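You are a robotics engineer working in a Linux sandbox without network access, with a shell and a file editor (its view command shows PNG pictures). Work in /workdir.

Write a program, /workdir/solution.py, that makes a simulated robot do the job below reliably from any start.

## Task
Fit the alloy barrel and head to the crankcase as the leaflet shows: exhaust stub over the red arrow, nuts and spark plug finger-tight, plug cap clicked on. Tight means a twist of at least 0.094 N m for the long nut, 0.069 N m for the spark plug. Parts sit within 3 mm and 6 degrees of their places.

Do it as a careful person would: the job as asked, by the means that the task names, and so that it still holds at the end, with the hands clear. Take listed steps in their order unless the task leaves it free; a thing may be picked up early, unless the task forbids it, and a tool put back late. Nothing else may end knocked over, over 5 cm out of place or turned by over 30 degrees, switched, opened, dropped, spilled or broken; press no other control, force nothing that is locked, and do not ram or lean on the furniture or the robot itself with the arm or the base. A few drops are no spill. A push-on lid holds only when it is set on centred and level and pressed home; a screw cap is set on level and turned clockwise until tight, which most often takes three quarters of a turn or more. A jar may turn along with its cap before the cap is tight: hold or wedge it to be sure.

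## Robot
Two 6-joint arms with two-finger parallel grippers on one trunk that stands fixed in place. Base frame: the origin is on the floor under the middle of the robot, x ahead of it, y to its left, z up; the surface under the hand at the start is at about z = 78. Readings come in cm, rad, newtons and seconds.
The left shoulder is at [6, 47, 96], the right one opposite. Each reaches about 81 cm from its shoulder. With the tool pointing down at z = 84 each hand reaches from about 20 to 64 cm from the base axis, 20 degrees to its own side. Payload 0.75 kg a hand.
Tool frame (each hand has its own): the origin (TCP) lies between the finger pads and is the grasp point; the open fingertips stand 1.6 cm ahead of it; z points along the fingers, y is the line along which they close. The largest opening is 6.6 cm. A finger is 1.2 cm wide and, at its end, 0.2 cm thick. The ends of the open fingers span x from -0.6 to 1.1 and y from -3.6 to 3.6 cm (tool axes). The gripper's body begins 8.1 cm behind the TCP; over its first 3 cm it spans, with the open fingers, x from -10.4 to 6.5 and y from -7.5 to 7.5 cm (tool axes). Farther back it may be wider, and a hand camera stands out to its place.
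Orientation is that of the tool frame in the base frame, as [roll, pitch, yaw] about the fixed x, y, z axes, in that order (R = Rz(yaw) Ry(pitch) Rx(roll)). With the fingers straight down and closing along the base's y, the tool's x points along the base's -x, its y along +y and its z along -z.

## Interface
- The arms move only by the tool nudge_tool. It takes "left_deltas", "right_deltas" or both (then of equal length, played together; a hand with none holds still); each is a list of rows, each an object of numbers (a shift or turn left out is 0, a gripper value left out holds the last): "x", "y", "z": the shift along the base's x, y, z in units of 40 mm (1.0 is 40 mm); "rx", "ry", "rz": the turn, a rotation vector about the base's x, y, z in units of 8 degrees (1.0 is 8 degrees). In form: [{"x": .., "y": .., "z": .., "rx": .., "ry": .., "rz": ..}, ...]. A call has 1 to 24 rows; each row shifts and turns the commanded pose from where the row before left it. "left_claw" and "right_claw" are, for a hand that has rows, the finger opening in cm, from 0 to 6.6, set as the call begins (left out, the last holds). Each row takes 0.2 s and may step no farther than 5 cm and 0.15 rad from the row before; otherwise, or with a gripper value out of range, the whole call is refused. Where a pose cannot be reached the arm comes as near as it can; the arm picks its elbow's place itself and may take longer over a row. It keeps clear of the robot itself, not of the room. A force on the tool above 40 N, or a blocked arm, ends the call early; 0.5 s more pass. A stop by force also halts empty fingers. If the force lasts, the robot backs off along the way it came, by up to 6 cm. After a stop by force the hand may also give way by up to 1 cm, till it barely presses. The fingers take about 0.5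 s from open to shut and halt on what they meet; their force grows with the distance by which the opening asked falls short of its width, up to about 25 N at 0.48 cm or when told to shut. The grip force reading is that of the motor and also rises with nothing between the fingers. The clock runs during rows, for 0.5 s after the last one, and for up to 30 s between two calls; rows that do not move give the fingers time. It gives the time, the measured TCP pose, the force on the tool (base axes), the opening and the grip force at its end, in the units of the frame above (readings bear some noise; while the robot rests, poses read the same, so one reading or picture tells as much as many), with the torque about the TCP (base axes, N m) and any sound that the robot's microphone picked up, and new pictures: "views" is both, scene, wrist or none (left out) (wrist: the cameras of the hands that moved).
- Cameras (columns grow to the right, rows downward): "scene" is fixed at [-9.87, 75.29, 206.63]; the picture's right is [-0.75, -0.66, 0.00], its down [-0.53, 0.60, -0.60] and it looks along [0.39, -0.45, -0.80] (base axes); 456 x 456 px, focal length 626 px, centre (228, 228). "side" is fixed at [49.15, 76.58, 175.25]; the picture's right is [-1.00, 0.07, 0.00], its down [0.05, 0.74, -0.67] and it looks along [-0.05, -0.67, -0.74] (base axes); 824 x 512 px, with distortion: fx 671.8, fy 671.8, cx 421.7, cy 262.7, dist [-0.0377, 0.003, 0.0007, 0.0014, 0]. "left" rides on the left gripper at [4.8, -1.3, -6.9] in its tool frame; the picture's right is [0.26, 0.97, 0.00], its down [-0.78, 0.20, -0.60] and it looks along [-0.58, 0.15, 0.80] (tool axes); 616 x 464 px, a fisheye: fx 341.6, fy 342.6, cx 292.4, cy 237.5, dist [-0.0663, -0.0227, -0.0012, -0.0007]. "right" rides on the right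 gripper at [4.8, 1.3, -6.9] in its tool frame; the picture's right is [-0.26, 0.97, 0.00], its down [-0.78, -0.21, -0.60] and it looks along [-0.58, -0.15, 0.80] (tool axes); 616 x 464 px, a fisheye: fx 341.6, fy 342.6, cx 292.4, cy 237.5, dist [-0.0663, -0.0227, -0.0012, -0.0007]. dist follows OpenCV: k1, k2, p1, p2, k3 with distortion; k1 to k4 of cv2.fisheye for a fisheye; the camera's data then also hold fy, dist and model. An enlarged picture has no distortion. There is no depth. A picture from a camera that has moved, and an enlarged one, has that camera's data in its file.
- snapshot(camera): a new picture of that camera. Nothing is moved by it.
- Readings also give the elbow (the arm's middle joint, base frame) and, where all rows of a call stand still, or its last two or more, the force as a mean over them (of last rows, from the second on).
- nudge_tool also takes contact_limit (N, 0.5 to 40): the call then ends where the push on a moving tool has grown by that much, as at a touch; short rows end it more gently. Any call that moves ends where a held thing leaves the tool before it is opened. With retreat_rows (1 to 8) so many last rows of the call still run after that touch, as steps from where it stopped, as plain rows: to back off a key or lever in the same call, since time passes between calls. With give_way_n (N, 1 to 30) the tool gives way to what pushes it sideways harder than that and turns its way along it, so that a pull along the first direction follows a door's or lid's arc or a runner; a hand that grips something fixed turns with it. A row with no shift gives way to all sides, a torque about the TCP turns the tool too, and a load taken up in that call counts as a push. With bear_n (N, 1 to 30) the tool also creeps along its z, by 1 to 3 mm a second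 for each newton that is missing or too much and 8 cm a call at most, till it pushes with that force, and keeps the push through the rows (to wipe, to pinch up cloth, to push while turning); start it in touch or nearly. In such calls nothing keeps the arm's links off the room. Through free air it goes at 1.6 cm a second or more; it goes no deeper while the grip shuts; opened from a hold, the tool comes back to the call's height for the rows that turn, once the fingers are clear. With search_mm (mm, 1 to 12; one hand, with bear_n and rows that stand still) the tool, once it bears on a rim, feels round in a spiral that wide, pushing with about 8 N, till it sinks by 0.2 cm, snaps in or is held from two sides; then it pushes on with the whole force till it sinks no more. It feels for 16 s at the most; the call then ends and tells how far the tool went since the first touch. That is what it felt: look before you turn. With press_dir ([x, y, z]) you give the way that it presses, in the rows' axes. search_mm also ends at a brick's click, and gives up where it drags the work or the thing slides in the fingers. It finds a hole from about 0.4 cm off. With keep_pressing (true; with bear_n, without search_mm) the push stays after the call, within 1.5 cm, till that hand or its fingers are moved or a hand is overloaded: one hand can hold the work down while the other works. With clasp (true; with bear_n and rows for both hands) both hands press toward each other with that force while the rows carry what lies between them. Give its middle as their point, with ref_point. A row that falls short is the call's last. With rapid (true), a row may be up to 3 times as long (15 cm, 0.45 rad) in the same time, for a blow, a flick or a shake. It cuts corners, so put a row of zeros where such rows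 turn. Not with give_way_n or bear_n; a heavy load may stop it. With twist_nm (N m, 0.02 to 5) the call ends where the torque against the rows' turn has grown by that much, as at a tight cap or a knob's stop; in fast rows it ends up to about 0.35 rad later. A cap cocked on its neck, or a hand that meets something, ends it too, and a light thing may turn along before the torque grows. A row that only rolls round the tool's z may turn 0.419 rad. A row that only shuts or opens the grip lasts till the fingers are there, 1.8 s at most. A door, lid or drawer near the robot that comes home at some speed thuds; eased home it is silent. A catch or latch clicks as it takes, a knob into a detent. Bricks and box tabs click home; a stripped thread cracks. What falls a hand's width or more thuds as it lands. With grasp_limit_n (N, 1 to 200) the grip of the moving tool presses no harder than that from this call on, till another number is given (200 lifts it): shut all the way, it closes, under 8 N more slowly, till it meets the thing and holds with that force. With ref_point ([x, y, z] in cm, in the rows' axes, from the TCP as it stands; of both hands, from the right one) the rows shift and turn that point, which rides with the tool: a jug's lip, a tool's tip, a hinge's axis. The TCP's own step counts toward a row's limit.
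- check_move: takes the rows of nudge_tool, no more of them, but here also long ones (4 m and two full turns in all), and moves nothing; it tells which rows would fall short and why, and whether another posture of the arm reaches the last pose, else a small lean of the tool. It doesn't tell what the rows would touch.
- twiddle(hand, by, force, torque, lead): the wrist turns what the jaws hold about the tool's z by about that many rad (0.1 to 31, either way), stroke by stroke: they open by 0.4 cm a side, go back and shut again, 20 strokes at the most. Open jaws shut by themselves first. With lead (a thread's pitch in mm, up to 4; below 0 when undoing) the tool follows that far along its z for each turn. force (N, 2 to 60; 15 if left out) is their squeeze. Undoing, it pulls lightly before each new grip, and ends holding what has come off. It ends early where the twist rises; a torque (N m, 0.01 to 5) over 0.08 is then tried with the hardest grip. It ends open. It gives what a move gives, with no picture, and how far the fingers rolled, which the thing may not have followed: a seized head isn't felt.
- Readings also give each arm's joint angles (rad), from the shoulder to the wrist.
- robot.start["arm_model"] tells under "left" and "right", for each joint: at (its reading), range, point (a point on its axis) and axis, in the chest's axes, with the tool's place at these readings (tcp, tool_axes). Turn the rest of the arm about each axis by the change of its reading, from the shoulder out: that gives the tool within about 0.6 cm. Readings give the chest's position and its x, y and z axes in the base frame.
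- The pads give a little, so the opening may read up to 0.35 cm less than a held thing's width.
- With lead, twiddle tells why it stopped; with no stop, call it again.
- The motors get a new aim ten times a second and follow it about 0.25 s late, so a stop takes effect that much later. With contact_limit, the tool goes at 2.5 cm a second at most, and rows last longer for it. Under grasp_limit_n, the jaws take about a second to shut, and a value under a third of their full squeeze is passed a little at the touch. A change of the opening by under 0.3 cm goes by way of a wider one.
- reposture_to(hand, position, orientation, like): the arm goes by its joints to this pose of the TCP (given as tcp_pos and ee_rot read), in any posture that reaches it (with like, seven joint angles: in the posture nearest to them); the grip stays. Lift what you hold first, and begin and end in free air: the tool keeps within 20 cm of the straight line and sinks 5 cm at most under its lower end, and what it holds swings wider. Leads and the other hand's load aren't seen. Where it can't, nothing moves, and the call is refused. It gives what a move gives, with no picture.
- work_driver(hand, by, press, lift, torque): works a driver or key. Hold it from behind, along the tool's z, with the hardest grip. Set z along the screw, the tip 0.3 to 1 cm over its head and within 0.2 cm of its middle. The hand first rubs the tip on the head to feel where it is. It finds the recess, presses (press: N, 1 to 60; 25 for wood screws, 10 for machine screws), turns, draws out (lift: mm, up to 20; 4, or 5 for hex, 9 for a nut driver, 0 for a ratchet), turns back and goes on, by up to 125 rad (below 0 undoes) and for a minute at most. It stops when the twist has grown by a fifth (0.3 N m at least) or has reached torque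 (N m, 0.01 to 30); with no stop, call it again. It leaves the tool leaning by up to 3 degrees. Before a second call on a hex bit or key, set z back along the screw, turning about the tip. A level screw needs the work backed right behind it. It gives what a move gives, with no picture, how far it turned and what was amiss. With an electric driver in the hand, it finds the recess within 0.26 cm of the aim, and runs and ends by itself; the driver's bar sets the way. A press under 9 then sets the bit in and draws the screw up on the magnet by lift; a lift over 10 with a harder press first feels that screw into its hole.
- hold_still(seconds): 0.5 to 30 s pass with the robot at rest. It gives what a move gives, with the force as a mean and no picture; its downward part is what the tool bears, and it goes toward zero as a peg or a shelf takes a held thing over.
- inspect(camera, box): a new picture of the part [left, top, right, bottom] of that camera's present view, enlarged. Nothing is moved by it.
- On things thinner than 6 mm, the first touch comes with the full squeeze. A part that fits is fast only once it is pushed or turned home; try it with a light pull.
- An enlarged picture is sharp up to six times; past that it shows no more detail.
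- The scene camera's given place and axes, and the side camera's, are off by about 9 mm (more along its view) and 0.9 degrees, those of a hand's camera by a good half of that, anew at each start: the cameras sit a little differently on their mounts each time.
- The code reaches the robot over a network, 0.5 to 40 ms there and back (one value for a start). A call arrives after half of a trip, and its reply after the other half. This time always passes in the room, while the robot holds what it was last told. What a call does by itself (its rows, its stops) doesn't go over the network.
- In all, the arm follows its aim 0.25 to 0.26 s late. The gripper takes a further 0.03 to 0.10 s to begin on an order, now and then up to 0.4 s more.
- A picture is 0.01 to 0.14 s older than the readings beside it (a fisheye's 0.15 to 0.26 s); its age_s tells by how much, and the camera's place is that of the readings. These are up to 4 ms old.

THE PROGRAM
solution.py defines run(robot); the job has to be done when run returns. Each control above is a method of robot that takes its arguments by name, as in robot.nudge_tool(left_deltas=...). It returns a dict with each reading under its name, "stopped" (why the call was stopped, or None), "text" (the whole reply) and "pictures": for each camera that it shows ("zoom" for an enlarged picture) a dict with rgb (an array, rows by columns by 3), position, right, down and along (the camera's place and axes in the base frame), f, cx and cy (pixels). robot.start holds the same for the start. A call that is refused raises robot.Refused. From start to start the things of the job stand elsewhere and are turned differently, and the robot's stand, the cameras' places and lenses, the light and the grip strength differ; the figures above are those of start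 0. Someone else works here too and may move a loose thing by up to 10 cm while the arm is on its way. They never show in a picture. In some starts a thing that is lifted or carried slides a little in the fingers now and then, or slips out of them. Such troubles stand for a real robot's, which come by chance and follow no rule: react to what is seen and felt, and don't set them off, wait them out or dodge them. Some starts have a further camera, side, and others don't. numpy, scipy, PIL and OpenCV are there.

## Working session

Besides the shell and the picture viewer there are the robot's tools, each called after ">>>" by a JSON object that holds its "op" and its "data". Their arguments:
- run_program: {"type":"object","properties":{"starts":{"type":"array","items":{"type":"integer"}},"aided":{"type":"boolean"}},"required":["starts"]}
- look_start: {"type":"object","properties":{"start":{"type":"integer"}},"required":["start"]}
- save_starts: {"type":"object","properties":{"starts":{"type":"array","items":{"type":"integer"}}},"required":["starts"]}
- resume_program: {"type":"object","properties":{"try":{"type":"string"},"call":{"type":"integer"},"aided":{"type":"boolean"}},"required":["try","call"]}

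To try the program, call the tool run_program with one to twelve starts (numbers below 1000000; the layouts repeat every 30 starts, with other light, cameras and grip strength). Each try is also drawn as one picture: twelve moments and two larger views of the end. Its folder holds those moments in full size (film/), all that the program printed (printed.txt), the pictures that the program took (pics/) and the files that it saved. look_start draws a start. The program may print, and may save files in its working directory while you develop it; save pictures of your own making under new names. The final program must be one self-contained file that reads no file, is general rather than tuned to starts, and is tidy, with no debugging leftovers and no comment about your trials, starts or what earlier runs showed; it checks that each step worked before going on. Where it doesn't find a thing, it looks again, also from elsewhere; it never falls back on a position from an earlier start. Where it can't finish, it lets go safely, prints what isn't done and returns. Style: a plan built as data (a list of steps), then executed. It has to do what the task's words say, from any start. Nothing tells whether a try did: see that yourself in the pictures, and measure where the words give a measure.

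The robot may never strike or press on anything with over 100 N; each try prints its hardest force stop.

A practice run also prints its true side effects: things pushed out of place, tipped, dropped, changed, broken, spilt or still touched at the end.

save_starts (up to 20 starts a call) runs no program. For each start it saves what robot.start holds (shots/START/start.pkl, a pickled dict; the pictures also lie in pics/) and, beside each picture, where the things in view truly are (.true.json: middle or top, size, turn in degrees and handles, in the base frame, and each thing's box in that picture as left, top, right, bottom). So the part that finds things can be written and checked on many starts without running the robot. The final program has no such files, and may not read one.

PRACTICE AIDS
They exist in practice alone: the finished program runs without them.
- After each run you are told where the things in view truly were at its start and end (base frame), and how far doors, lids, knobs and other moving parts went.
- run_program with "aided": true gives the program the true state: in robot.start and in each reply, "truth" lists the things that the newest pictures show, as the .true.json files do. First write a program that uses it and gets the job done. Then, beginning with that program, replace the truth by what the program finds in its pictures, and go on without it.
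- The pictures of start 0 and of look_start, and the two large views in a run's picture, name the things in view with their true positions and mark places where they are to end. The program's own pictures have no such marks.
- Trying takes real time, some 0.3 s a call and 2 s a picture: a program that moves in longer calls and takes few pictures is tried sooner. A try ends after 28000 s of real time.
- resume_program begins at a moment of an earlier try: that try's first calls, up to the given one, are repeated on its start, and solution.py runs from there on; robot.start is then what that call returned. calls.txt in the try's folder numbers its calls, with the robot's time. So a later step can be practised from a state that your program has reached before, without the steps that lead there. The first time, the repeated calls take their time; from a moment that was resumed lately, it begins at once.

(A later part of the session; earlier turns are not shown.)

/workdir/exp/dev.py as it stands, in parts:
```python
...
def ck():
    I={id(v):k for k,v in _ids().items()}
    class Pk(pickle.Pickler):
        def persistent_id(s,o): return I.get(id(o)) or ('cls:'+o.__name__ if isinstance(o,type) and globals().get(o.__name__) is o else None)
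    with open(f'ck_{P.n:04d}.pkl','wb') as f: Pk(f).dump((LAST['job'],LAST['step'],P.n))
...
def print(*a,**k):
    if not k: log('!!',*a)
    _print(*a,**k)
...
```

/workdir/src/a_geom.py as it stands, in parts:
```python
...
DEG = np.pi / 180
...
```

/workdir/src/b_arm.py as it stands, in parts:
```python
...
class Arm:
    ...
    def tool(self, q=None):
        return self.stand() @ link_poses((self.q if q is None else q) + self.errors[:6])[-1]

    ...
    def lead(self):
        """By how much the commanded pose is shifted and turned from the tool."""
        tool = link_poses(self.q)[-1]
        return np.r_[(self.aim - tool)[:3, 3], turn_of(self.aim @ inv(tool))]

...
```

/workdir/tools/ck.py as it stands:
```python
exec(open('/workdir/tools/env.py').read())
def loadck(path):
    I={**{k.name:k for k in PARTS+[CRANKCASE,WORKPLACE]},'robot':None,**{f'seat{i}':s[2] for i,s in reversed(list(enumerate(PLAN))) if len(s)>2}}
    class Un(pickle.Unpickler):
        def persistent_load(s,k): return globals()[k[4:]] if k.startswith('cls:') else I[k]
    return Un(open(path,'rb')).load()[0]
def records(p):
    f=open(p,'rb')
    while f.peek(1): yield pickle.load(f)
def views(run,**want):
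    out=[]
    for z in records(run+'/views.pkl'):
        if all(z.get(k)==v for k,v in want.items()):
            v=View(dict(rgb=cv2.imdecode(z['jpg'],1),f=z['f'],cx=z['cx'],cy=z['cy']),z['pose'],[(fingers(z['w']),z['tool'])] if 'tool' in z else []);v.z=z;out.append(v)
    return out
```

View /tmp/lay.png

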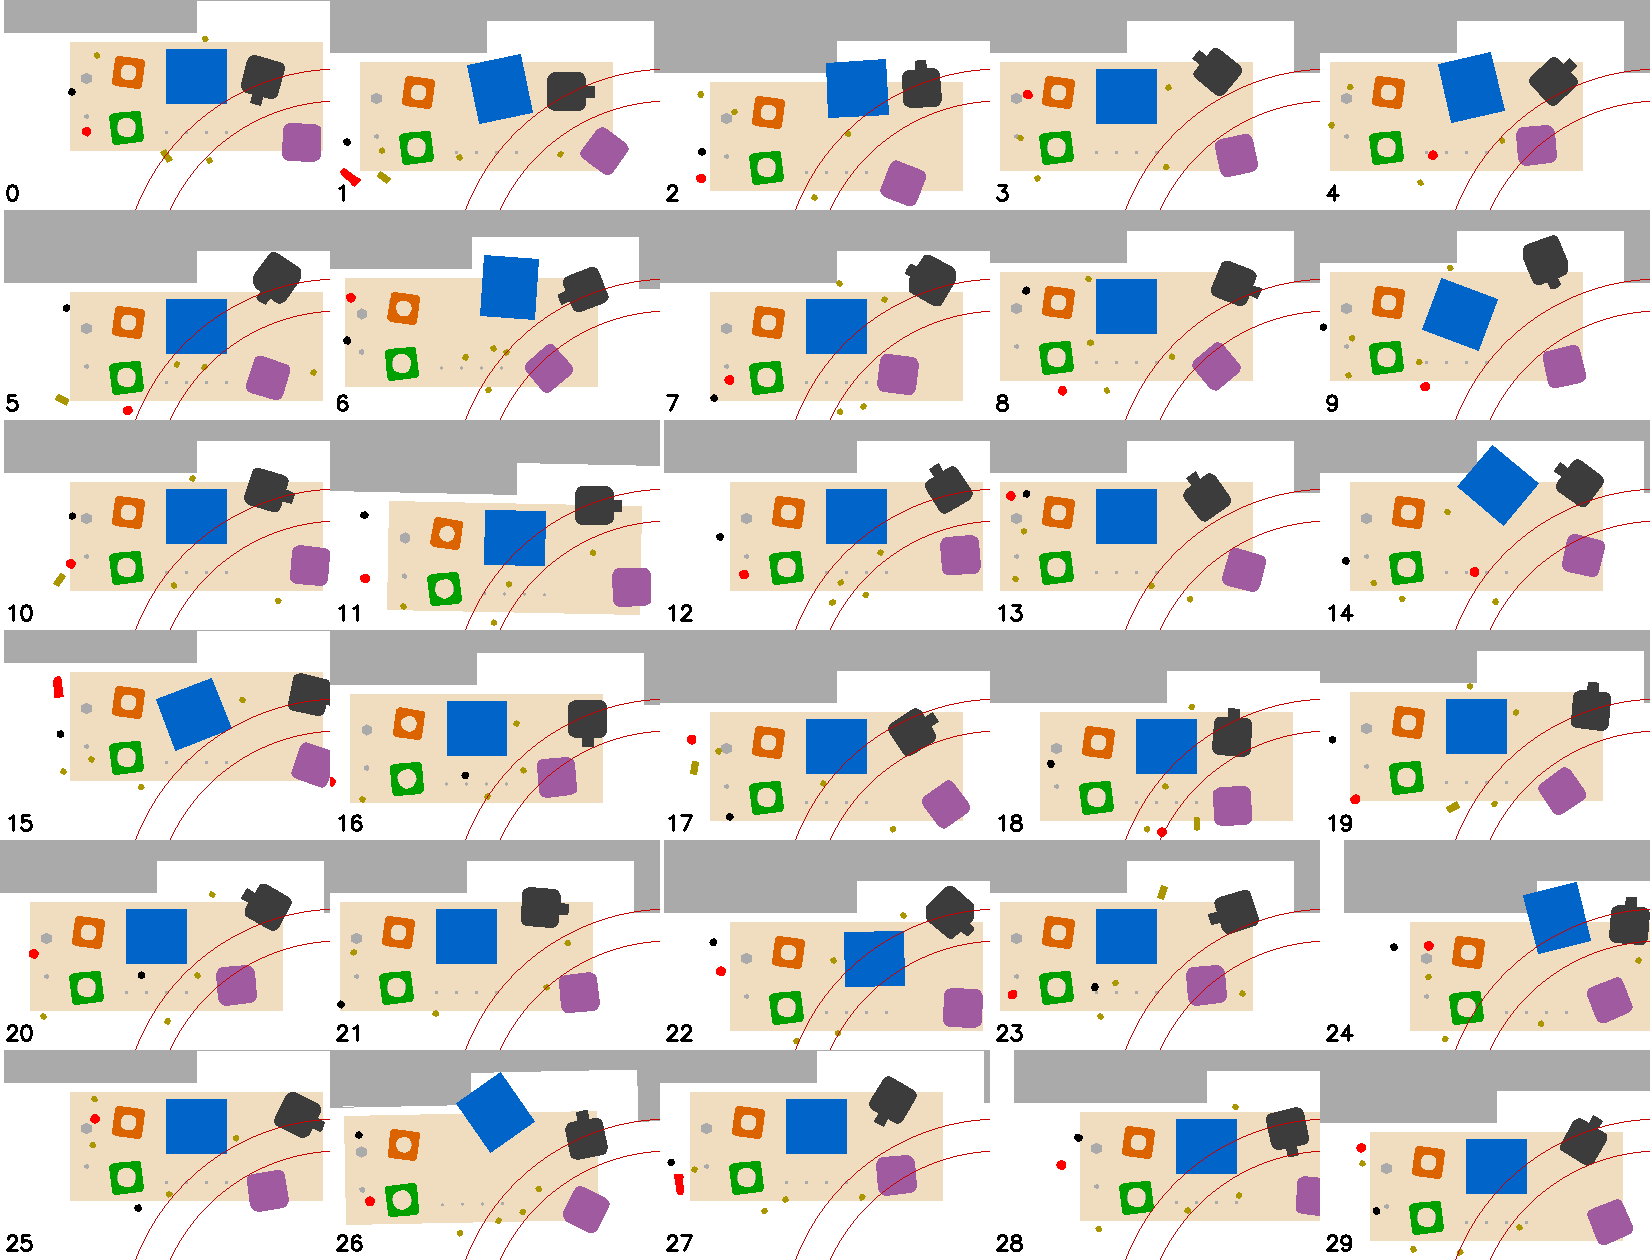

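```bash
cd /workdir && export OMP_NUM_THREADS=1 OPENBLAS_NUM_THREADS=1 && cat > exp/q6.py <<'E'
exec(open('/workdir/tools/ck.py').read())
np.set_printoptions(precision=2)
for s in sys.argv[1:]:
  for p in sorted(glob.glob(f'runs/{s}/ck_*')):
    j=loadck(p);print(p[14:-4],*[np.r_[a.lead()[:3],a.lead()[3:]/DEG].round(1) for a in j.scene.arms],j.right.q.round(2))
E
python3 exp/q6.py 034_start301 | head -50; python3 - <<'E'
exec(open('/workdir/tools/ck.py').read())
j=loadck('runs/034_start301/ck_0445.pkl');print(j.right.reply['text'])
E
```

```text
301/ck_0000 [0. 0. 0. 0. 0. 0.] [0. 0. 0. 0. 0. 0.] [0.88 0.17 1.2  0.   1.79 0.88]
301/ck_0107 [ 0.5 -2.3  0.5 -3.7  1.  22.8] [ 0.  -0.3 -0.7  0.9 -0.4  0.2] [ 0.45 -0.33  1.66  0.09  1.71 -0.04]
301/ck_0146 [ 0.3 -2.4  0.4 -3.9  1.  23. ] [ 0.1 -0.1 -0.7  1.  -0.8 -0.1] [ 0.46 -0.32  1.65  0.08  1.72 -0.03]
301/ck_0174 [ 1.1 -2.5  2.3  0.1  1.8 22.9] [-0.1  0.2  0.   0.6 -1.3  0.6] [-0.42  0.64  1.16  0.06  1.31  0.1 ]
301/ck_0199 [ 1.5 -2.3  2.  -0.8  1.6 22.8] [-0.1  0.2  0.   0.6 -1.3  0.6] [-0.03  0.53  1.53  0.07  1.06 -0.03]
301/ck_0230 [ 1.4 -2.   1.3 -1.3  2.9 22.9] [-0.1  0.2  0.   0.6 -1.3  0.6] [ 0.22  0.29  1.94  0.04  0.9  -0.01]
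301/ck_0263 [  0.7  -2.2   2.5 -10.3  -6.9  19.9] [-0.1  0.2  0.   0.6 -1.3  0.6] [ 0.51  0.36  1.3   0.2   1.   -0.3 ]
301/ck_0293 [  0.8  -2.4   1.7  -6.3 -13.5  19. ] [-0.1  0.2  0.   0.6 -1.3  0.6] [ 0.34  0.2   1.53  0.55  1.21 -1.22]
301/ck_0344 [  0.7  -2.3   0.6 -11.3  -5.8  19.7] [-0.1  0.2  0.   0.6 -1.3  0.6] [ 1.08 -0.23  2.13 -0.82  0.94 -2.62]
301/ck_0371 [ 0.7 -2.5  0.8 -3.   1.8 22.1] [ 0.4 -0.6  2.1 -3.  -2.9  0. ] [ 0.48 -0.3   1.66  0.06  1.72 -0.01]
301/ck_0387 [ 1.2 -1.7  2.8  7.5 -1.1 22.6] [-0.4  0.2 -0.4  0.9 -0.8  0.6] [0.86 0.95 0.78 0.06 1.37 1.91]
301/ck_0392 [ 0.3 -2.7  0.9  3.5 -1.7 23.3] [-0.3  0.1 -0.3  0.8 -1.   0.6] [0.59 0.19 1.   0.22 1.83 1.03]
301/ck_0407 [ 1.2 -1.9  2.6  8.1  0.  22.4] [-0.3  0.1 -0.3  0.8 -1.   0.6] [0.87 0.95 0.77 0.05 1.44 1.92]
301/ck_0429 [ 0.8 -2.2  1.6  1.8  1.8 22.9] [-0.3  0.1 -0.3  0.8 -1.   0.6] [0.48 0.26 1.43 0.06 1.42 0.64]
301/ck_0445 [ 1.5 -2.6  3.2  0.6  0.1 22.9] [-0.3  0.1 -0.3  0.8 -1.   0.6] [-0.42  0.68  1.14  0.06  1.34  0.11]
301/ck_0484 [ 0.8 -2.3  1.6  1.4  1.7 23. ] [-0.3  0.1 -0.3  0.8 -1.   0.6] [0.47 0.23 1.43 0.06 1.44 0.64]
301/ck_0509 [ 0.4 -2.6  0.3 -4.2  1.9 22.9] [ 0.4 -0.6  2.3 -1.2 -1.5 -0. ] [ 0.46 -0.33  1.65  0.07  1.7  -0.02]
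301/ck_0525 [ 1.2 -1.9  2.7  4.2  2.1 22.7] [-0.4  0.2 -0.4  0.6 -0.7  0. ] [0.79 0.94 0.81 0.06 1.41 1.06]
301/ck_0541 [ 0.7 -2.3  1.5  1.9  2.1 22.9] [-0.4  0.2 -0.4  0.6 -0.7  0. ] [0.48 0.27 1.35 0.05 1.51 0.64]
301/ck_0553 [ 1.6 -2.3  2.3 -0.3  1.3 22.8] [-0.4  0.2 -0.4  0.6 -0.7  0. ] [-0.02  0.55  1.51  0.06  1.1  -0.02]
301/ck_0574 [ 0.8 -2.3  0.5 -5.1 -1.8 22.2] [-0.4  0.2 -0.4  0.6 -0.7  0. ] [ 0.54  0.32  1.18  0.07  1.61 -0.89]
301/ck_0593 [ 1.4 -2.2  1.1  5.5 -5.3 22.5] [-0.4  0.2 -0.4  0.6 -0.7  0. ] [0.21 0.27 1.96 0.07 0.9  2.05]
301/ck_0666 [ 0.8 -2.5  0.5  4.2 -3.5 22.6] [-0.4  0.2 -0.4  0.6 -0.7  0. ] [ 0.58  0.48  0.89 -0.03  1.73  2.61]
301/ck_0671 [ 0.7 -2.1  0.5 -5.2 -4.5 22.4] [-0.4  0.2 -0.4  0.6 -0.7  0. ] [ 0.97  0.91  0.78  0.13  1.23 -0.28]
301/ck_0676 [ 0.6 -2.9  1.  -1.4  5.8 21.5] [-0.1 -0.  -0.4  0.7 -0.8  0. ] [ 0.97  0.18  1.27 -0.2   1.63  1.32]
301/ck_0700 [ 1.4 -2.3  1.6 -7.9 -2.9 21.3] [-0.1 -0.  -0.4  0.7 -0.8  0. ] [ 0.16  0.41  1.77  0.26  0.76 -0.76]
301/ck_0713 [ 1.5 -2.2  1.8  5.6 -2.2 22.7] [-0.1 -0.  -0.4  0.7 -0.8  0. ] [0.21 0.51 1.57 0.06 1.05 1.53]
301/ck_0743 [0. 0. 0. 0. 0. 0.] [-0.1 -0.  -0.4  0.7 -0.8  0. ] [ 0.55  0.15  1.52  0.13  1.45 -1.79]
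301/ck_0809 [-0.1  0.   0.7 -0.1 -1.9 -0.4] [-0.1 -0.  -0.4  0.7 -0.8  0. ] [0.52 0.19 1.35 0.08 1.61 2.62]
301/ck_0833 [-0.4 -0.3 -0.2  1.4 -1.3 -0.2] [ 0.2 -0.5  2.3 -2.  -2.9  0.3] [ 0.47 -0.29  1.62  0.07  1.75 -0.01]
301/ck_0854 [ 0.3  0.5  2.1  3.4 -1.8 -0.4] [-0.3  0.3 -0.4  0.6 -1.   0.4] [ 0.84  0.88  0.86  0.06  1.41 -0.46]
301/ck_0923 [ 0.2  0.1 -0.  -0.4 -1.1 -0.3] [-0.3  0.3 -0.4  0.6 -1.   0.4] [0.61 0.33 1.14 0.07 1.67 2.63]
301/ck_0948 [-0.4 -0.2 -0.3  1.3 -1.3 -0.1] [ 0.4 -0.5  2.5 -2.8 -1.  -0.1] [ 0.47 -0.29  1.62  0.07  1.75 -0.02]
301/ck_0972 [ 0.5  0.4  2.1  3.3 -2.5 -0.5] [-0.2  0.2 -0.3  0.6 -1.2  0.1] [0.83 0.87 0.88 0.05 1.4  0.29]
301/ck_0976 [-0.2 -0.1  0.8  1.8 -2.5 -0.2] [-0.2  0.2 -0.3  0.6 -1.2  0.1] [0.45 0.4  1.01 0.07 1.73 0.12]
301/ck_0981 [-0.1 -0.4  0.2  2.4 -1.2 -0. ] [-0.1  0.  -0.3  0.7 -1.   0.1] [ 1.26  0.12  1.35 -0.42  1.86  0.45]
301/ck_0985 [ 0.2  0.2 -0.1  1.5 -1.5 -0.2] [-0.1  0.  -0.3  0.7 -1.   0.1] [0.45 0.36 1.11 0.05 1.67 0.14]
301/ck_0990 [-0.1  0.1 -0.4  1.4 -1.  -0.1] [-0.  -0.  -0.3  0.7 -1.   0.1] [-0.08 -0.5   2.02  0.51  1.44 -1.02]
301/ck_0994 [ 0.2  0.1 -0.1  1.1 -1.6 -0.6] [-0.  -0.  -0.3  0.7 -1.   0.1] [0.45 0.37 1.1  0.05 1.67 0.12]
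301/ck_0999 [-0.5 -0.   0.5  1.2 -1.2 -0. ] [-0.  -0.  -0.3  0.7 -0.9  0.1] [-0.03  0.3   1.12  0.45  1.92 -1.36]
301/ck_1003 [ 0.2  0.  -0.1  1.2 -1.7 -0.5] [-0.  -0.  -0.3  0.7 -0.9  0.1] [0.46 0.37 1.08 0.03 1.7  0.12]
301/ck_1008 [-0.2  0.1 -0.1  1.3 -0.9 -0.1] [-0.  -0.1 -0.4  0.7 -0.9  0.1] [-0.23 -0.19  1.8   0.56  1.58 -1.44]
t: 587.4
left_tcp_pos: [29.89, 33.79, 115.08]
left_ee_rot: [3.133, 0.063, 2.623]
left_wrist_force: [0.3, -0.6, 1.0]
left_mean force: [0.27, -0.54, 0.35]
left_wrist_torque: [0.0, 0.01, 0.0]
left_gripper_width: 3.39
left_grip_force: 0.0
left_joint angles: [0.511, -0.284, 0.0, 1.566, -0.007, 1.798, -0.01]
left_elbow: [3.62, 48.43, 126.49]
right_tcp_pos: [54.01, -67.34, 88.0]
right_ee_rot: [3.087, -0.028, 2.599]
right_wrist_force: [2.2, -0.6, -9.7]
right_mean force: [1.77, -1.1, -9.87]
right_wrist_torque: [-0.18, -0.11, -0.06]
right_gripper_width: 3.65
right_grip_force: 33.0
right_joint angles: [-0.422, 0.682, 0.0, 1.143, 0.058, 1.339, 0.106]
right_elbow: [27.62, -56.62, 115.66]
right joints allow a turn about the tool's z of: [2.967, -3.142]
chest position: [0.0, -0.0, 96.02]
chest axes: [[1.0, 0.0, -0.0001], [0.0, 1.0, 0.0001], [0.0001, -0.0001, 1.0]]
```

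```bash
cd /workdir; grep -h "nudge_tool" runs/034_start3*/log.txt | grep -v "stops so far: [0-9]*, the hardest at [0-9]* N$" | sed -E 's/^\[[0-9]+ [0-9]+s\] +//; s/[0-9.]+/N/g' | cut -c1-260 | sort | uniq -c | sort -rn | head -20; grep "nudge_tool" runs/034_start3*/log.txt | grep "out of reach\|short" | cut -c1-330 | head -20; grep "nudge_tool" runs/034_start301/log.txt | head -3 | cut -c1-400
```

```text
    136 nudge_tool {} left hand out of reach, approached as far as the arm can: row N (row N: the arm would meet the robot's body; short by N cm and N rad)
     31 nudge_tool {} stops so far: N, the hardest at N N|stopped in row N (right hand): the force on the tool passed its limit at N N (the readings are from after the stop); the commanded pose is now the measured one
      2 nudge_tool {} stops so far: N, the hardest at N N|stopped in row N (right hand): the held thing left the tool; the commanded pose is now the measured one
      2 nudge_tool {} stopped in row N (right hand): the held thing left the tool; the commanded pose is now the measured one
      1 nudge_tool {} right hand out of reach, approached as far as the arm can: row N (row N: the arm is stretched; short by N cm and N rad)
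      1 nudge_tool {'twist_nm': N, 'rapid': True} stopped in row N (right hand): the held thing left the tool; the commanded pose is now the measured one
runs/034_start301/log.txt:[94 166s]   nudge_tool {} right hand out of reach, approached as far as the arm can: row 3 (row 3: the arm is stretched; short by 0.7 cm and 0.122 rad)
runs/034_start305/log.txt:[899 1206s]   nudge_tool {} left hand out of reach, approached as far as the arm can: row 24 (row 24: the arm would meet the robot's body; short by 1.2 cm and 0.087 rad)
runs/034_start305/log.txt:[900 1206s]   nudge_tool {} left hand out of reach, approached as far as the arm can: row 1 (row 1: the arm would meet the robot's body; short by 0.9 cm and 0.052 rad)
runs/034_start305/log.txt:[903 1208s]   nudge_tool {} left hand out of reach, approached as far as the arm can: row 1 (row 1: the arm would meet the robot's body; short by 0.5 cm and 0.017 rad)
runs/034_start305/log.txt:[904 1209s]   nudge_tool {} left hand out of reach, approached as far as the arm can: row 1 (row 1: the arm would meet the robot's body; short by 0.6 cm and 0.017 rad)
runs/034_start305/log.txt:[905 1210s]   nudge_tool {} left hand out of reach, approached as far as the arm can: row 1 (row 1: the arm would meet the robot's body; short by 0.6 cm and 0.017 rad)
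runs/034_start305/log.txt:[906 1210s]   nudge_tool {} left hand out of reach, approached as far as the arm can: row 1 (row 1: the arm would meet the robot's body; short by 0.6 cm and 0.017 rad)
runs/034_start305/log.txt:[907 1211s]   nudge_tool {} left hand out of reach, approached as far as the arm can: row 1 (row 1: the arm would meet the robot's body; short by 0.5 cm and 0.017 rad)
runs/034_start305/log.txt:[908 1212s]   nudge_tool {} left hand out of reach, approached as far as the arm can: row 1 (row 1: the arm would meet the robot's body; short by 0.5 cm and 0.017 rad)
runs/034_start305/log.txt:[909 1212s]   nudge_tool {} left hand out of reach, approached as far as the arm can: row 1 (row 1: the arm would meet the robot's body; short by 0.6 cm and 0.017 rad)
runs/034_start305/log.txt:[910 1213s]   nudge_tool {} left hand out of reach, approached as far as the arm can: row 1 (row 1: the arm would meet the robot's body; short by 0.5 cm and 0.017 rad)
runs/034_start305/log.txt:[911 1214s]   nudge_tool {} left hand out of reach, approached as far as the arm can: row 1 (row 1: the arm would meet the robot's body; short by 0.6 cm and 0.017 rad)
runs/034_start305/log.txt:[912 1214s]   nudge_tool {} left hand out of reach, approached as far as the arm can: row 1 (row 1: the arm would meet the robot's body; short by 0.6 cm and 0.017 rad)
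runs/034_start305/log.txt:[913 1215s]   nudge_tool {} left hand out of reach, approached as far as the arm can: row 1 (row 1: the arm would meet the robot's body; short by 0.6 cm and 0.017 rad)
runs/034_start305/log.txt:[914 1216s]   nudge_tool {} left hand out of reach, approached as far as the arm can: row 1 (row 1: the arm would meet the robot's body; short by 0.6 cm and 0.017 rad)
runs/034_start305/log.txt:[915 1217s]   nudge_tool {} left hand out of reach, approached as far as the arm can: row 1 (row 1: the arm would meet the robot's body; short by 0.5 cm and 0.017 rad)
runs/034_start305/log.txt:[916 1217s]   nudge_tool {} left hand out of reach, approached as far as the arm can: row 1 (row 1: the arm would meet the robot's body; short by 0.3 cm and 0.0 rad)
runs/034_start305/log.txt:[917 1218s]   nudge_tool {} left hand out of reach, approached as far as the arm can: row 2 (row 2: the arm would meet the robot's body; short by 0.6 cm and 0.0 rad)
runs/034_start305/log.txt:[918 1219s]   nudge_tool {} left hand out of reach, approached as far as the arm can: row 2 (row 2: the arm would meet the robot's body; short by 0.6 cm and 0.0 rad)
runs/034_start305/log.txt:[919 1220s]   nudge_tool {} left hand out of reach, approached as far as the arm can: row 1 (row 1: the arm would meet the robot's body; short by 0.3 cm and 0.0 rad)
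[94 166s]   nudge_tool {} right hand out of reach, approached as far as the arm can: row 3 (row 3: the arm is stretched; short by 0.7 cm and 0.122 rad)
[743 948s]   nudge_tool {'twist_nm': 0.1, 'rapid': True} stopped in row 5 (right hand): the held thing left the tool; the commanded pose is now the measured one
```

```bash
cd /workdir && awk -F'[][ ]' '$2>=880' runs/034_start305/log.txt | grep -v "out of reach" | cut -c1-200 | head -40; grep -c "robot's body" runs/034_start3*/log.txt; export OMP_NUM_THREADS=1; python3 - <<'E'
exec(open('/workdir/tools/ck.py').read())
for p in sorted(glob.glob('runs/034_start305/ck_*'))[-10:]:
    j=loadck(p);print(p,j.left.q,j.left.tool()[:3,3],j.right.tool()[:3,3],j.left.reply['left_elbow'])
E
```

```text
[880 1171s]    refit r long nut m0.96 n151  d [ 0.03  0.04 -0.05] [ 0.6 -0.9  1.7] [ 45.23 -23.89  99.65] y-28.6 t1.2 | true [44.9, -23.7, 99.7] y-29.0 t0 z[98.2, 101.2] 
[880 1171s] STEP 10 run a long nut down cpu 71
[880 1171s]  PICK left long nut [31.24 22.45 79.21] y58.4 t80.1 lean 35 use 1 cost 0.8
[885 1182s]    refit l long nut m0.91 n160  d [ 0.07 -0.08 -0.47] [ 0.3  7.3 -0.3] [31.31 22.37 78.74] y61.4 t86.8 | true [30.7, 22.6, 78.6] y64.0 t90 z[77.7, 79.6] 
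[886 1183s]    settle True 0 [ 0.05 -0.1  -0.1 ] [-0.2  0.1 -0.4]
[889 1186s]    sink left 1.61 moved [ 0.02 -0.01 -0.36] [ 0.2  0.3 -0.2] F [-4.7  6.5  5.1]
[890 1188s] !! Setback in 'run a long nut down': the fingers do not get down round the long nut
[890 1188s]  RECOVER
[896 1195s]    refit r crankcase m0.75 n843  d [-0.01  0.    0.03] [-0.1 -0.   0.1] [ 46.18 -27.72  89.17] y-30.2 t0.1 | true [45.9, -27.5, 89.2] y-30.0 t0 z[79.2, 99.3] 
[896 1195s]  PICK left long nut [31.31 22.37 78.65] y63.2 t90.0 lean 45 use 1 cost 2.4
[902 1207s]    refit l long nut m0.55 n99  d [-0.04 -0.07 -0.2 ] [0.8 1.2 0.4] [31.27 22.3  78.45] y63.6 t91.4 | true [30.7, 22.6, 78.6] y64.0 t90 z[77.7, 79.6] 
[915 1217s]    settle False 12 [1.41 0.89 3.25] [-2.7 -0.3  7.1]
[945 1242s]    sink left 4.71 moved [-0.07  0.03 -0.12] [ 0.2  0.1 -0.2] F [-0.7  0.6  0.6]
[946 1244s] !! Setback in 'run a long nut down': the fingers do not get down round the long nut
[946 1244s]  RECOVER
[952 1253s]    refit r crankcase m0.77 n859  d [0.04 0.02 0.05] [ 0.2 -0.1  0. ] [ 46.23 -27.71  89.21] y-30.2 t0.2 | true [45.9, -27.5, 89.2] y-30.0 t0 z[79.2, 99.3] 
[952 1253s]  PICK left long nut [31.27 22.3  78.65] y63.6 t90.0 lean 45 use 1 cost 2.4
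[957 1265s]    refit l long nut m0.49 n85 BAD d [-0.09 -0.13 -0.37] [ 0.8  0.5 -0.3] [31.18 22.17 78.28] y63.3 t90.8 | true [30.7, 22.6, 78.6] y64.0 t90 z[77.7, 79.6] 
[957 1265s] !! Setback in 'run a long nut down': the long nut is not where it was
[957 1265s]  RECOVER
[963 1275s]    refit r crankcase m0.76 n912  d [-0.01 -0.01  0.02] [ 0.1  0.  -0.2] [ 46.22 -27.72  89.18] y-30.4 t0.1 | true [45.9, -27.5, 89.2] y-30.0 t0 z[79.2, 99.3] 
[967 1282s]   sweep l [34.85 26.24 79.2 ] ['long nut']
[968 1282s]    examine l long nut m0.51 n94 False [31.35 22.81 78.64] y63.5 t89.8 | true [30.7, 22.6, 78.6] y64.0 t90 z[77.7, 79.6]
[969 1282s]    examine l long nut m0.37 n66 False [48.53 16.65 79.85] y-47.0 t90.7 | true [30.7, 22.6, 78.6] y64.0 t90 z[77.7, 79.6]
[972 1286s]    examine l long nut m0.93 n164 True [31.26 22.37 78.51] y-115.7 t88.6 | true [30.7, 22.6, 78.6] y64.0 t90 z[77.7, 79.6]
[972 1286s]  PICK left long nut [31.26 22.37 78.65] y-116.7 t90.0 lean 45 use 1 cost 2.4
[975 1291s]    refit l long nut m0.57 n102  d [ 0.03 -0.04 -0.18] [0.5 1.3 0.2] [31.29 22.33 78.47] y-116.5 t88.7 | true [30.7, 22.6, 78.6] y64.0 t90 z[77.7, 79.6] 
[988 1300s]    settle False 12 [1.6  0.78 3.15] [-2.1 -0.3  6.9]
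[1018 1325s]    sink left 4.62 moved [-0.08  0.04 -0.12] [ 0.2  0.1 -0.1] F [-0.8  0.3  1.5]
[1019 1326s] !! Setback in 'run a long nut down': the fingers do not get down round the long nut
[1019 1326s]  RECOVER
[1025 1336s]    refit r crankcase m0.87 n1157  d [ 0.01 -0.03 -0.03] [ 0.1 -0.1  0.1] [ 46.22 -27.75  89.13] y-30.3 t0.1 | true [45.9, -27.5, 89.2] y-30.0 t0 z[79.2, 99.3] 
[1025 1336s]  PICK left long nut [31.29 22.33 78.65] y-116.5 t90.0 lean 45 use 1 cost 2.4
[1030 1345s]    refit l long nut m0.51 n92  d [-0.08 -0.05  0.27] [ 1.6 -0.3 -0.1] [31.21 22.27 78.92] y-116.6 t89.6 | true [30.7, 22.6, 78.6] y64.0 t90 z[77.7, 79.6] 
[1043 1354s]    settle False 12 [1.2  0.82 3.19] [-2.   0.1  6.3]
[1073 1379s]    sink left 4.68 moved [-0.07  0.03 -0.11] [ 0.2  0.1 -0.1] F [-0.1  0.7  0.2]
[1074 1380s] !! Setback in 'run a long nut down': the fingers do not get down round the long nut
[1074 1380s] cpu 85
runs/034_start300/log.txt:0
runs/034_start301/log.txt:0
runs/034_start305/log.txt:136
runs/034_start306/log.txt:0
runs/034_start307/log.txt:0
runs/034_start309/log.txt:0
runs/034_start315/log.txt:0
runs/034_start318/log.txt:0
runs/034_start322/log.txt:0
runs/034_start327/log.txt:0
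runs/034_start305/ck_0814.pkl [-0.51 -0.32  1.66  0.02  1.73 -0.02] [ 30.13  33.71 113.55] [ 54.86 -40.34  86.28] [2.61, 48.59, 126.5]
runs/034_start305/ck_0880.pkl [-0.51 -0.32  1.66  0.02  1.73 -0.02] [ 30.13  33.71 113.55] [ 44.92 -24.28 105.14] [2.61, 48.59, 126.5]
runs/034_start305/ck_0890.pkl [-0.83  0.82  1.3   0.11  1.98 -0.58] [31.6  21.71 84.56] [ 30.05 -33.86 113.55] [23.81, 27.99, 112.29]
runs/034_start305/ck_0896.pkl [-0.49 -0.31  1.64  0.01  1.75  0.01] [ 30.3   33.75 113.76] [ 37.   -34.29 111.66] [3.1, 48.87, 126.39]
runs/034_start305/ck_0946.pkl [-1.14  0.08  2.41  1.27  0.8   0.88] [31.28 23.27 87.59] [ 30.02 -34.03 113.22] [9.27, 39.51, 125.54]
runs/034_start305/ck_0952.pkl [-0.51 -0.29  1.64  0.03  1.76 -0.02] [ 30.28  33.53 112.99] [ 37.18 -33.3  110.6 ] [3.39, 48.12, 126.31]
runs/034_start305/ck_0957.pkl [-1.16  0.2   2.42  1.38  0.76  0.75] [30.78 22.82 84.13] [ 30.08 -33.88 113.38] [10.59, 36.16, 124.25]
runs/034_start305/ck_0972.pkl [-0.75  0.19  1.61  0.03  1.69  0.76] [31.62 23.62 98.66] [ 30.06 -34.23 113.49] [14.61, 39.54, 124.61]
runs/034_start305/ck_1019.pkl [-1.14  0.09  2.39  1.26  0.81  0.92] [31.55 23.09 87.64] [ 30.06 -34.23 113.49] [9.66, 39.15, 125.09]
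runs/034_start305/ck_1025.pkl [-0.51 -0.29  1.65  0.03  1.76 -0.02] [ 30.13  33.65 112.9 ] [ 31.89 -33.82 111.1 ] [3.39, 48.92, 126.69]
```

```bash
cd /workdir && python3 tools/mont.py /tmp/m.jpg 3 0.8 runs/034_start305/o_0885.jpg runs/034_start305/o_0902.jpg start0/pics/000_scene.png; ls runs/034_start305/film; cat tools/mont.py
```

```text
00_0s.png
01_40s.png
02_88s.png
03_136s.png
04_216s.png
05_326s.png
06_504s.png
07_694s.png
08_861s.png
09_1008s.png
10_1241s.png
11_1380s.png
import sys
from PIL import Image
def mont(files,out,cols=3,scale=1):
    ims=[Image.open(f).convert('RGB') for f in files]
    ims=[i.resize((int(i.width*scale),int(i.height*scale)),Image.LANCZOS) for i in ims]
    w=max(i.width for i in ims);h=max(i.height for i in ims)
    W=Image.new('RGB',(w*min(cols,len(ims)),h*((len(ims)+cols-1)//cols)))
    for k,i in enumerate(ims): W.paste(i,((k%cols)*w,(k//cols)*h))
    W.save(out)
if __name__=='__main__':
    mont(sys.argv[4:],sys.argv[1],int(sys.argv[2]),float(sys.argv[3]))
```

View /tmp/m.jpg

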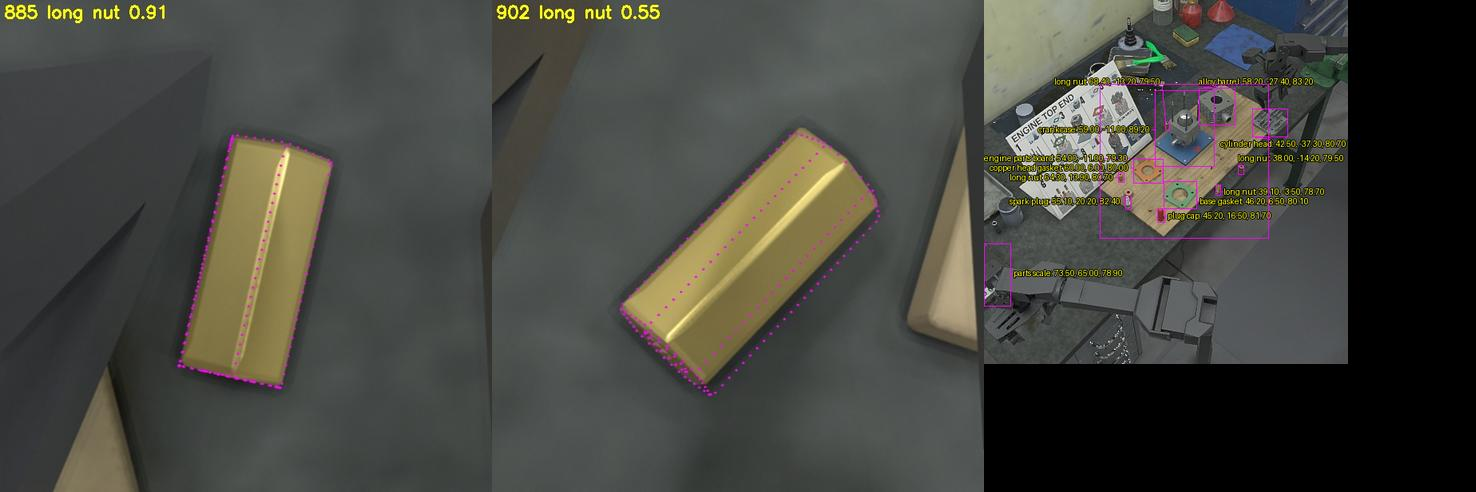

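```bash
cd /workdir && for s in 301 305 307 318 300 315; do grep -A7 "PICK.*long nut" runs/034_start$s/log.txt | grep "PICK\|closed\|grip " | cut -c1-190; done | head -70; grep -h "grip . long nut" runs/034*/log.txt | wc -l
```

```text
[199 285s]  PICK right long nut [ 39.55 -19.61  80.7 ] y-9.4 t0.0 lean 0 use 2 cost 0.0
[216 302s]    closed 1.39 of 1.3
[219 304s]    grip r long nut m0.94 n146  d [-0.   -0.02  0.06] [ 0.3 -0.7 -1.2] [ 39.67 -19.74  84.26] y-8.2 t0.1 | true [39.6, -19.6, 84.4] y-128.0 t1 z[82.9, 85.9] w1.39
[222 307s]    grip r long nut m0.97 n147  d [0.02 0.01 0.  ] [-0.1  0.3 -0.2] [ 42.92 -37.72  82.95] y-45.0 t0.3 | true [42.9, -37.5, 83.1] y-165.0 t0 z[81.6, 84.6] w1.38
[574 722s]  PICK right long nut [ 42.91 -38.26  79.5 ] y-44.8 t0.0 lean 0 use 2 cost 0.0
[590 742s]    closed 1.39 of 1.3
[593 744s]    grip r long nut m0.98 n145  d [-0.02  0.06  0.16] [ 0.6 -0.4 -0.1] [ 42.73 -38.3   83.06] y-45.1 t1.5 | true [42.8, -38.0, 83.3] y-165.0 t1 z[81.8, 84.8] w1.39
[666 856s]  PICK right long nut [38.79  5.48 80.7 ] y11.8 t0.0 lean 15 use 1 cost 0.3
[676 872s]  PICK right long nut [38.86  5.44 80.7 ] y68.7 t0.0 lean 15 use 1 cost 0.3
[685 883s]    closed 1.4 of 1.3
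[688 885s]    grip r long nut m0.92 n145  d [-0.08 -0.02 -0.01] [ 0.2 -1.2 -0.2] [38.84  5.22 83.27] y70.8 t0.1 | true [38.7, 5.4, 83.3] y-169.0 t1 z[81.8, 84.9] w1.4
[692 895s]    grip r long nut m0.93 n147  d [-0.05 -0.03  0.02] [-0.1 -0.  -0.2] [ 50.48 -35.85  84.14] y45.2 t1.2 | true [50.5, -35.6, 84.4] y165.0 t1 z[82.9, 85.9] w1.4
[700 903s]  PICK right long nut [ 51.17 -36.09  79.5 ] y45.3 t0.0 lean 0 use 2 cost 0.0
[710 916s]    closed 1.35 of 1.3
[713 918s]    grip r long nut m0.94 n135  d [-0.05  0.    0.22] [-0.1 -0.2 -0.5] [ 50.87 -36.21  82.65] y45.3 t0.4 | true [51.0, -35.9, 82.9] y165.0 t0 z[81.4, 84.4] w1.35
[809 1052s]  PICK left long nut [34.09 24.27 78.65] y-52.7 t90.0 lean 45 use 1 cost 0.7
[819 1069s]    closed 1.37 of 1.3
[822 1072s]    grip l long nut m0.91 n131  d [-0.08 -0.01  0.2 ] [16.7  6.2 13.5] [34.06 24.4  82.12] y-49.5 t96.5 | true [33.7, 24.6, 82.4] y129.0 t90 z[81.7, 83.0] w1.37
[825 1078s]    grip l long nut m0.91 n147  d [-0.04 -0.01 -0.11] [ 5.7 -7.2  6.7] [42.86 -4.97 83.13] y-52.3 t6.4 | true [42.7, -4.7, 83.2] y-112.0 t6 z[81.7, 84.8] w1.37
[833 1086s]  PICK right long nut [43.12 -4.91 80.7 ] y-43.2 t0.0 lean 0 use 2 cost 0.0
[851 1106s]    closed 1.37 of 1.3
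[854 1108s]    grip r long nut m0.95 n140  d [-0.02 -0.02  0.08] [ 0.2 -1.  -0.2] [43.03 -4.86 83.7 ] y-45.1 t0.2 | true [42.9, -4.6, 83.8] y-105.0 t1 z[82.3, 85.4] w1.37
[923 1212s]  PICK left long nut [40.62 24.91 80.7 ] y-9.3 t0.0 lean 15 use 1 cost 0.3
[933 1228s]    closed 1.4 of 1.3
[936 1230s]    grip l long nut m0.92 n133  d [-0.07 -0.02 -0.  ] [-0.8 -0.8  1.4] [40.57 24.82 84.05] y-8.1 t0.5 | true [40.4, 25.0, 84.2] y-127.0 t0 z[82.7, 85.7] w1.4
[939 1235s]    grip l long nut m0.97 n140  d [ 0.03 -0.05  0.04] [-0.1  0.1 -0.2] [43.22 -5.05 83.48] y90.2 t2.3 | true [43.1, -4.9, 83.6] y-29.0 t2 z[82.1, 85.1] w1.4
[948 1244s]  PICK right long nut [43.19 -5.22 80.7 ] y90.2 t0.0 lean 0 use 2 cost 0.0
[969 1268s]    closed 1.41 of 1.3
[972 1271s]    grip r long nut m0.91 n140  d [-0.01 -0.01  0.06] [-0.1 -0.7  0.3] [43.07 -5.35 83.55] y90.6 t0.3 | true [42.9, -5.1, 83.7] y-29.0 t1 z[82.2, 85.2] w1.4
[248 355s]  PICK right long nut [ 39.12 -13.23  80.7 ] y29.1 t0.0 lean 15 use 1 cost 0.3
[261 374s]    closed 1.39 of 1.3
[264 376s]    grip r long nut m0.97 n141  d [-0.   -0.07 -0.01] [ 0.9 -0.5 -0.1] [ 39.18 -13.29  84.02] y29.0 t0.6 | true [38.7, -13.1, 84.1] y-31.0 t0 z[82.6, 85.6] w1.39
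[267 382s]    grip r long nut m0.97 n141  d [-0.03 -0.02  0.09] [-0.5  0.2  0.8] [ 54.27 -39.91  84.06] y-75.8 t1.6 | true [54.0, -39.6, 84.1] y-135.0 t2 z[82.6, 85.7] w1.39
[277 392s]  PICK right long nut [39.96 -6.32 80.7 ] y15.8 t0.0 lean 7 use 1 cost 0.2
[287 407s]    closed 1.39 of 1.3
[290 410s]    grip r long nut m0.97 n148  d [-0.02 -0.    0.02] [ 0.6 -0.7 -0.7] [39.98 -6.44 83.79] y13.9 t0.8 | true [39.5, -6.2, 83.9] y-166.0 t1 z[82.4, 85.4] w1.39
[294 417s]    grip r long nut m0.95 n144  d [0.01 0.02 0.01] [-0.1  0.1  0.2] [ 42.4  -44.88  83.84] y-104.8 t2.0 | true [42.1, -44.7, 83.9] y76.0 t2 z[82.4, 85.5] w1.39
[639 810s]  PICK right long nut [ 37.71 -40.51  80.7 ] y47.2 t0.0 lean 0 use 2 cost 0.0
[651 828s]    closed 1.39 of 1.3
[654 831s]    grip r long nut m0.90 n131  d [-0.1  -0.    0.11] [ 0.1 -0.8 -1. ] [ 37.86 -40.57  84.37] y48.9 t1.1 | true [37.6, -40.3, 84.5] y109.0 t0 z[83.0, 86.1] w1.39
[721 934s]  PICK right long nut [ 42.14 -45.14  79.5 ] y-105.0 t0.0 lean 0 use 2 cost 0.0
[735 951s]    closed 1.39 of 1.3
[738 954s]    grip r long nut m0.98 n146  d [-0.09  0.    0.07] [-0.8 -0.9 -0.1] [ 42.21 -45.21  83.21] y-105.0 t1.0 | true [41.9, -45.0, 83.3] y75.0 t1 z[81.8, 84.8] w1.39
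[797 1051s]  PICK right long nut [ 54.43 -40.23  80.7 ] y-75.8 t0.0 lean 0 use 2 cost 0.0
[811 1067s]    closed 1.41 of 1.3
[814 1070s]    grip r long nut m0.97 n147  d [0.01 0.08 0.05] [ 0.  -1.  -0.2] [ 54.54 -40.26  84.51] y-74.8 t0.9 | true [54.2, -40.0, 84.6] y-134.0 t0 z[83.1, 86.1] w1.41
[880 1171s]  PICK left long nut [31.24 22.45 79.21] y58.4 t80.1 lean 35 use 1 cost 0.8
[896 1195s]  PICK left long nut [31.31 22.37 78.65] y63.2 t90.0 lean 45 use 1 cost 2.4
[952 1253s]  PICK left long nut [31.27 22.3  78.65] y63.6 t90.0 lean 45 use 1 cost 2.4
[972 1286s]  PICK left long nut [31.26 22.37 78.65] y-116.7 t90.0 lean 45 use 1 cost 2.4
[1025 1336s]  PICK left long nut [31.29 22.33 78.65] y-116.5 t90.0 lean 45 use 1 cost 2.4
[310 408s]  PICK right long nut [ 55.21 -18.01  80.7 ] y-6.0 t0.0 lean 0 use 2 cost 0.0
[334 436s]  PICK right long nut [59.39 -6.68 79.5 ] y17.2 t0.0 lean 38 use 1 cost 2.5
[215 320s]  PICK right long nut [38.72 -5.25 80.7 ] y10.5 t0.0 lean 15 use 1 cost 0.3
[227 339s]    closed 1.39 of 1.3
[230 341s]    grip r long nut m0.95 n138  d [-0.08  0.03 -0.04] [ 0.7 -0.8 -2.1] [38.69 -5.23 83.97] y10.5 t1.4 | true [39.0, -5.7, 84.0] y-171.0 t1 z[82.5, 85.5] w1.39
[234 350s]    grip r long nut m0.86 n125  d [ 0.02 -0.03  0.09] [-0.3  0.5  0.6] [ 39.02 -39.25  83.71] y179.5 t3.1 | true [38.9, -39.7, 83.6] y-1.0 t3 z[82.1, 85.2] w1.39
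[243 360s]  PICK right long nut [ 58.46 -11.63  79.5 ] y33.4 t0.0 lean 30 use 1 cost 0.7
[253 374s]    closed 1.4 of 1.3
[260 381s]    grip r long nut m0.97 n128  d [-0.02 -0.18  0.07] [-0.2  0.6 -1.8] [ 57.95 -11.86  91.31] y36.9 t1.9 | true [58.2, -12.6, 91.5] y94.0 t0 z[90.0, 93.0] w1.4
[263 386s]    grip r long nut m0.98 n128  d [ 0.06  0.04 -0.13] [-1.1 -0.3  2.1] [ 55.49 -39.28  83.71] y57.6 t1.0 | true [55.4, -39.9, 83.6] y117.0 t2 z[82.1, 85.2] w1.4
[755 935s]  PICK right long nut [ 38.84 -39.5   79.5 ] y179.0 t0.0 lean 0 use 2 cost 0.0
[764 947s]    closed 1.39 of 1.3
[767 949s]    grip r long nut m0.95 n140  d [-0.06  0.05 -0.18] [ 0.2 -0.9 -0.6] [ 38.8  -39.64  83.28] y179.2 t0.9 | true [38.7, -40.1, 83.2] y-1.0 t0 z[81.7, 84.8] w1.39
[825 1044s]  PICK right long nut [ 29.65 -13.12  78.51] y64.7 t40.6 lean 15 use 1 cost 2.6
[842 1071s]  PICK right plug cap [27.18 -4.52 80.48] y0.0 t0.0 lean 0 use 2 cost 0.0
[869 1105s]  PICK right long nut [27.85 -0.84 79.5 ] y-3.4 t0.0 lean 0 use 2 cost 0.0
[882 1122s]    closed 1.4 of 1.3
[885 1125s]    grip r long nut m0.88 n132  d [-0.02 -0.02  0.04] [ 0.2 -0.8 -0.4] [27.85 -0.93 82.4 ] y-3.5 t0.3 | true [28.2, -1.4, 82.5] y116.0 t1 z[81.0, 84.0] w1.4
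[889 1133s]    grip r long nut m0.95 n141  d [-0.2   0.05  0.03] [-0.3 -0.2 -0.1] [ 45.91 -39.28  83.57] y-60.5 t0.7 | true [45.8, -39.8, 83.5] y59.0 t1 z[82.0, 85.1] w1.4
44
```

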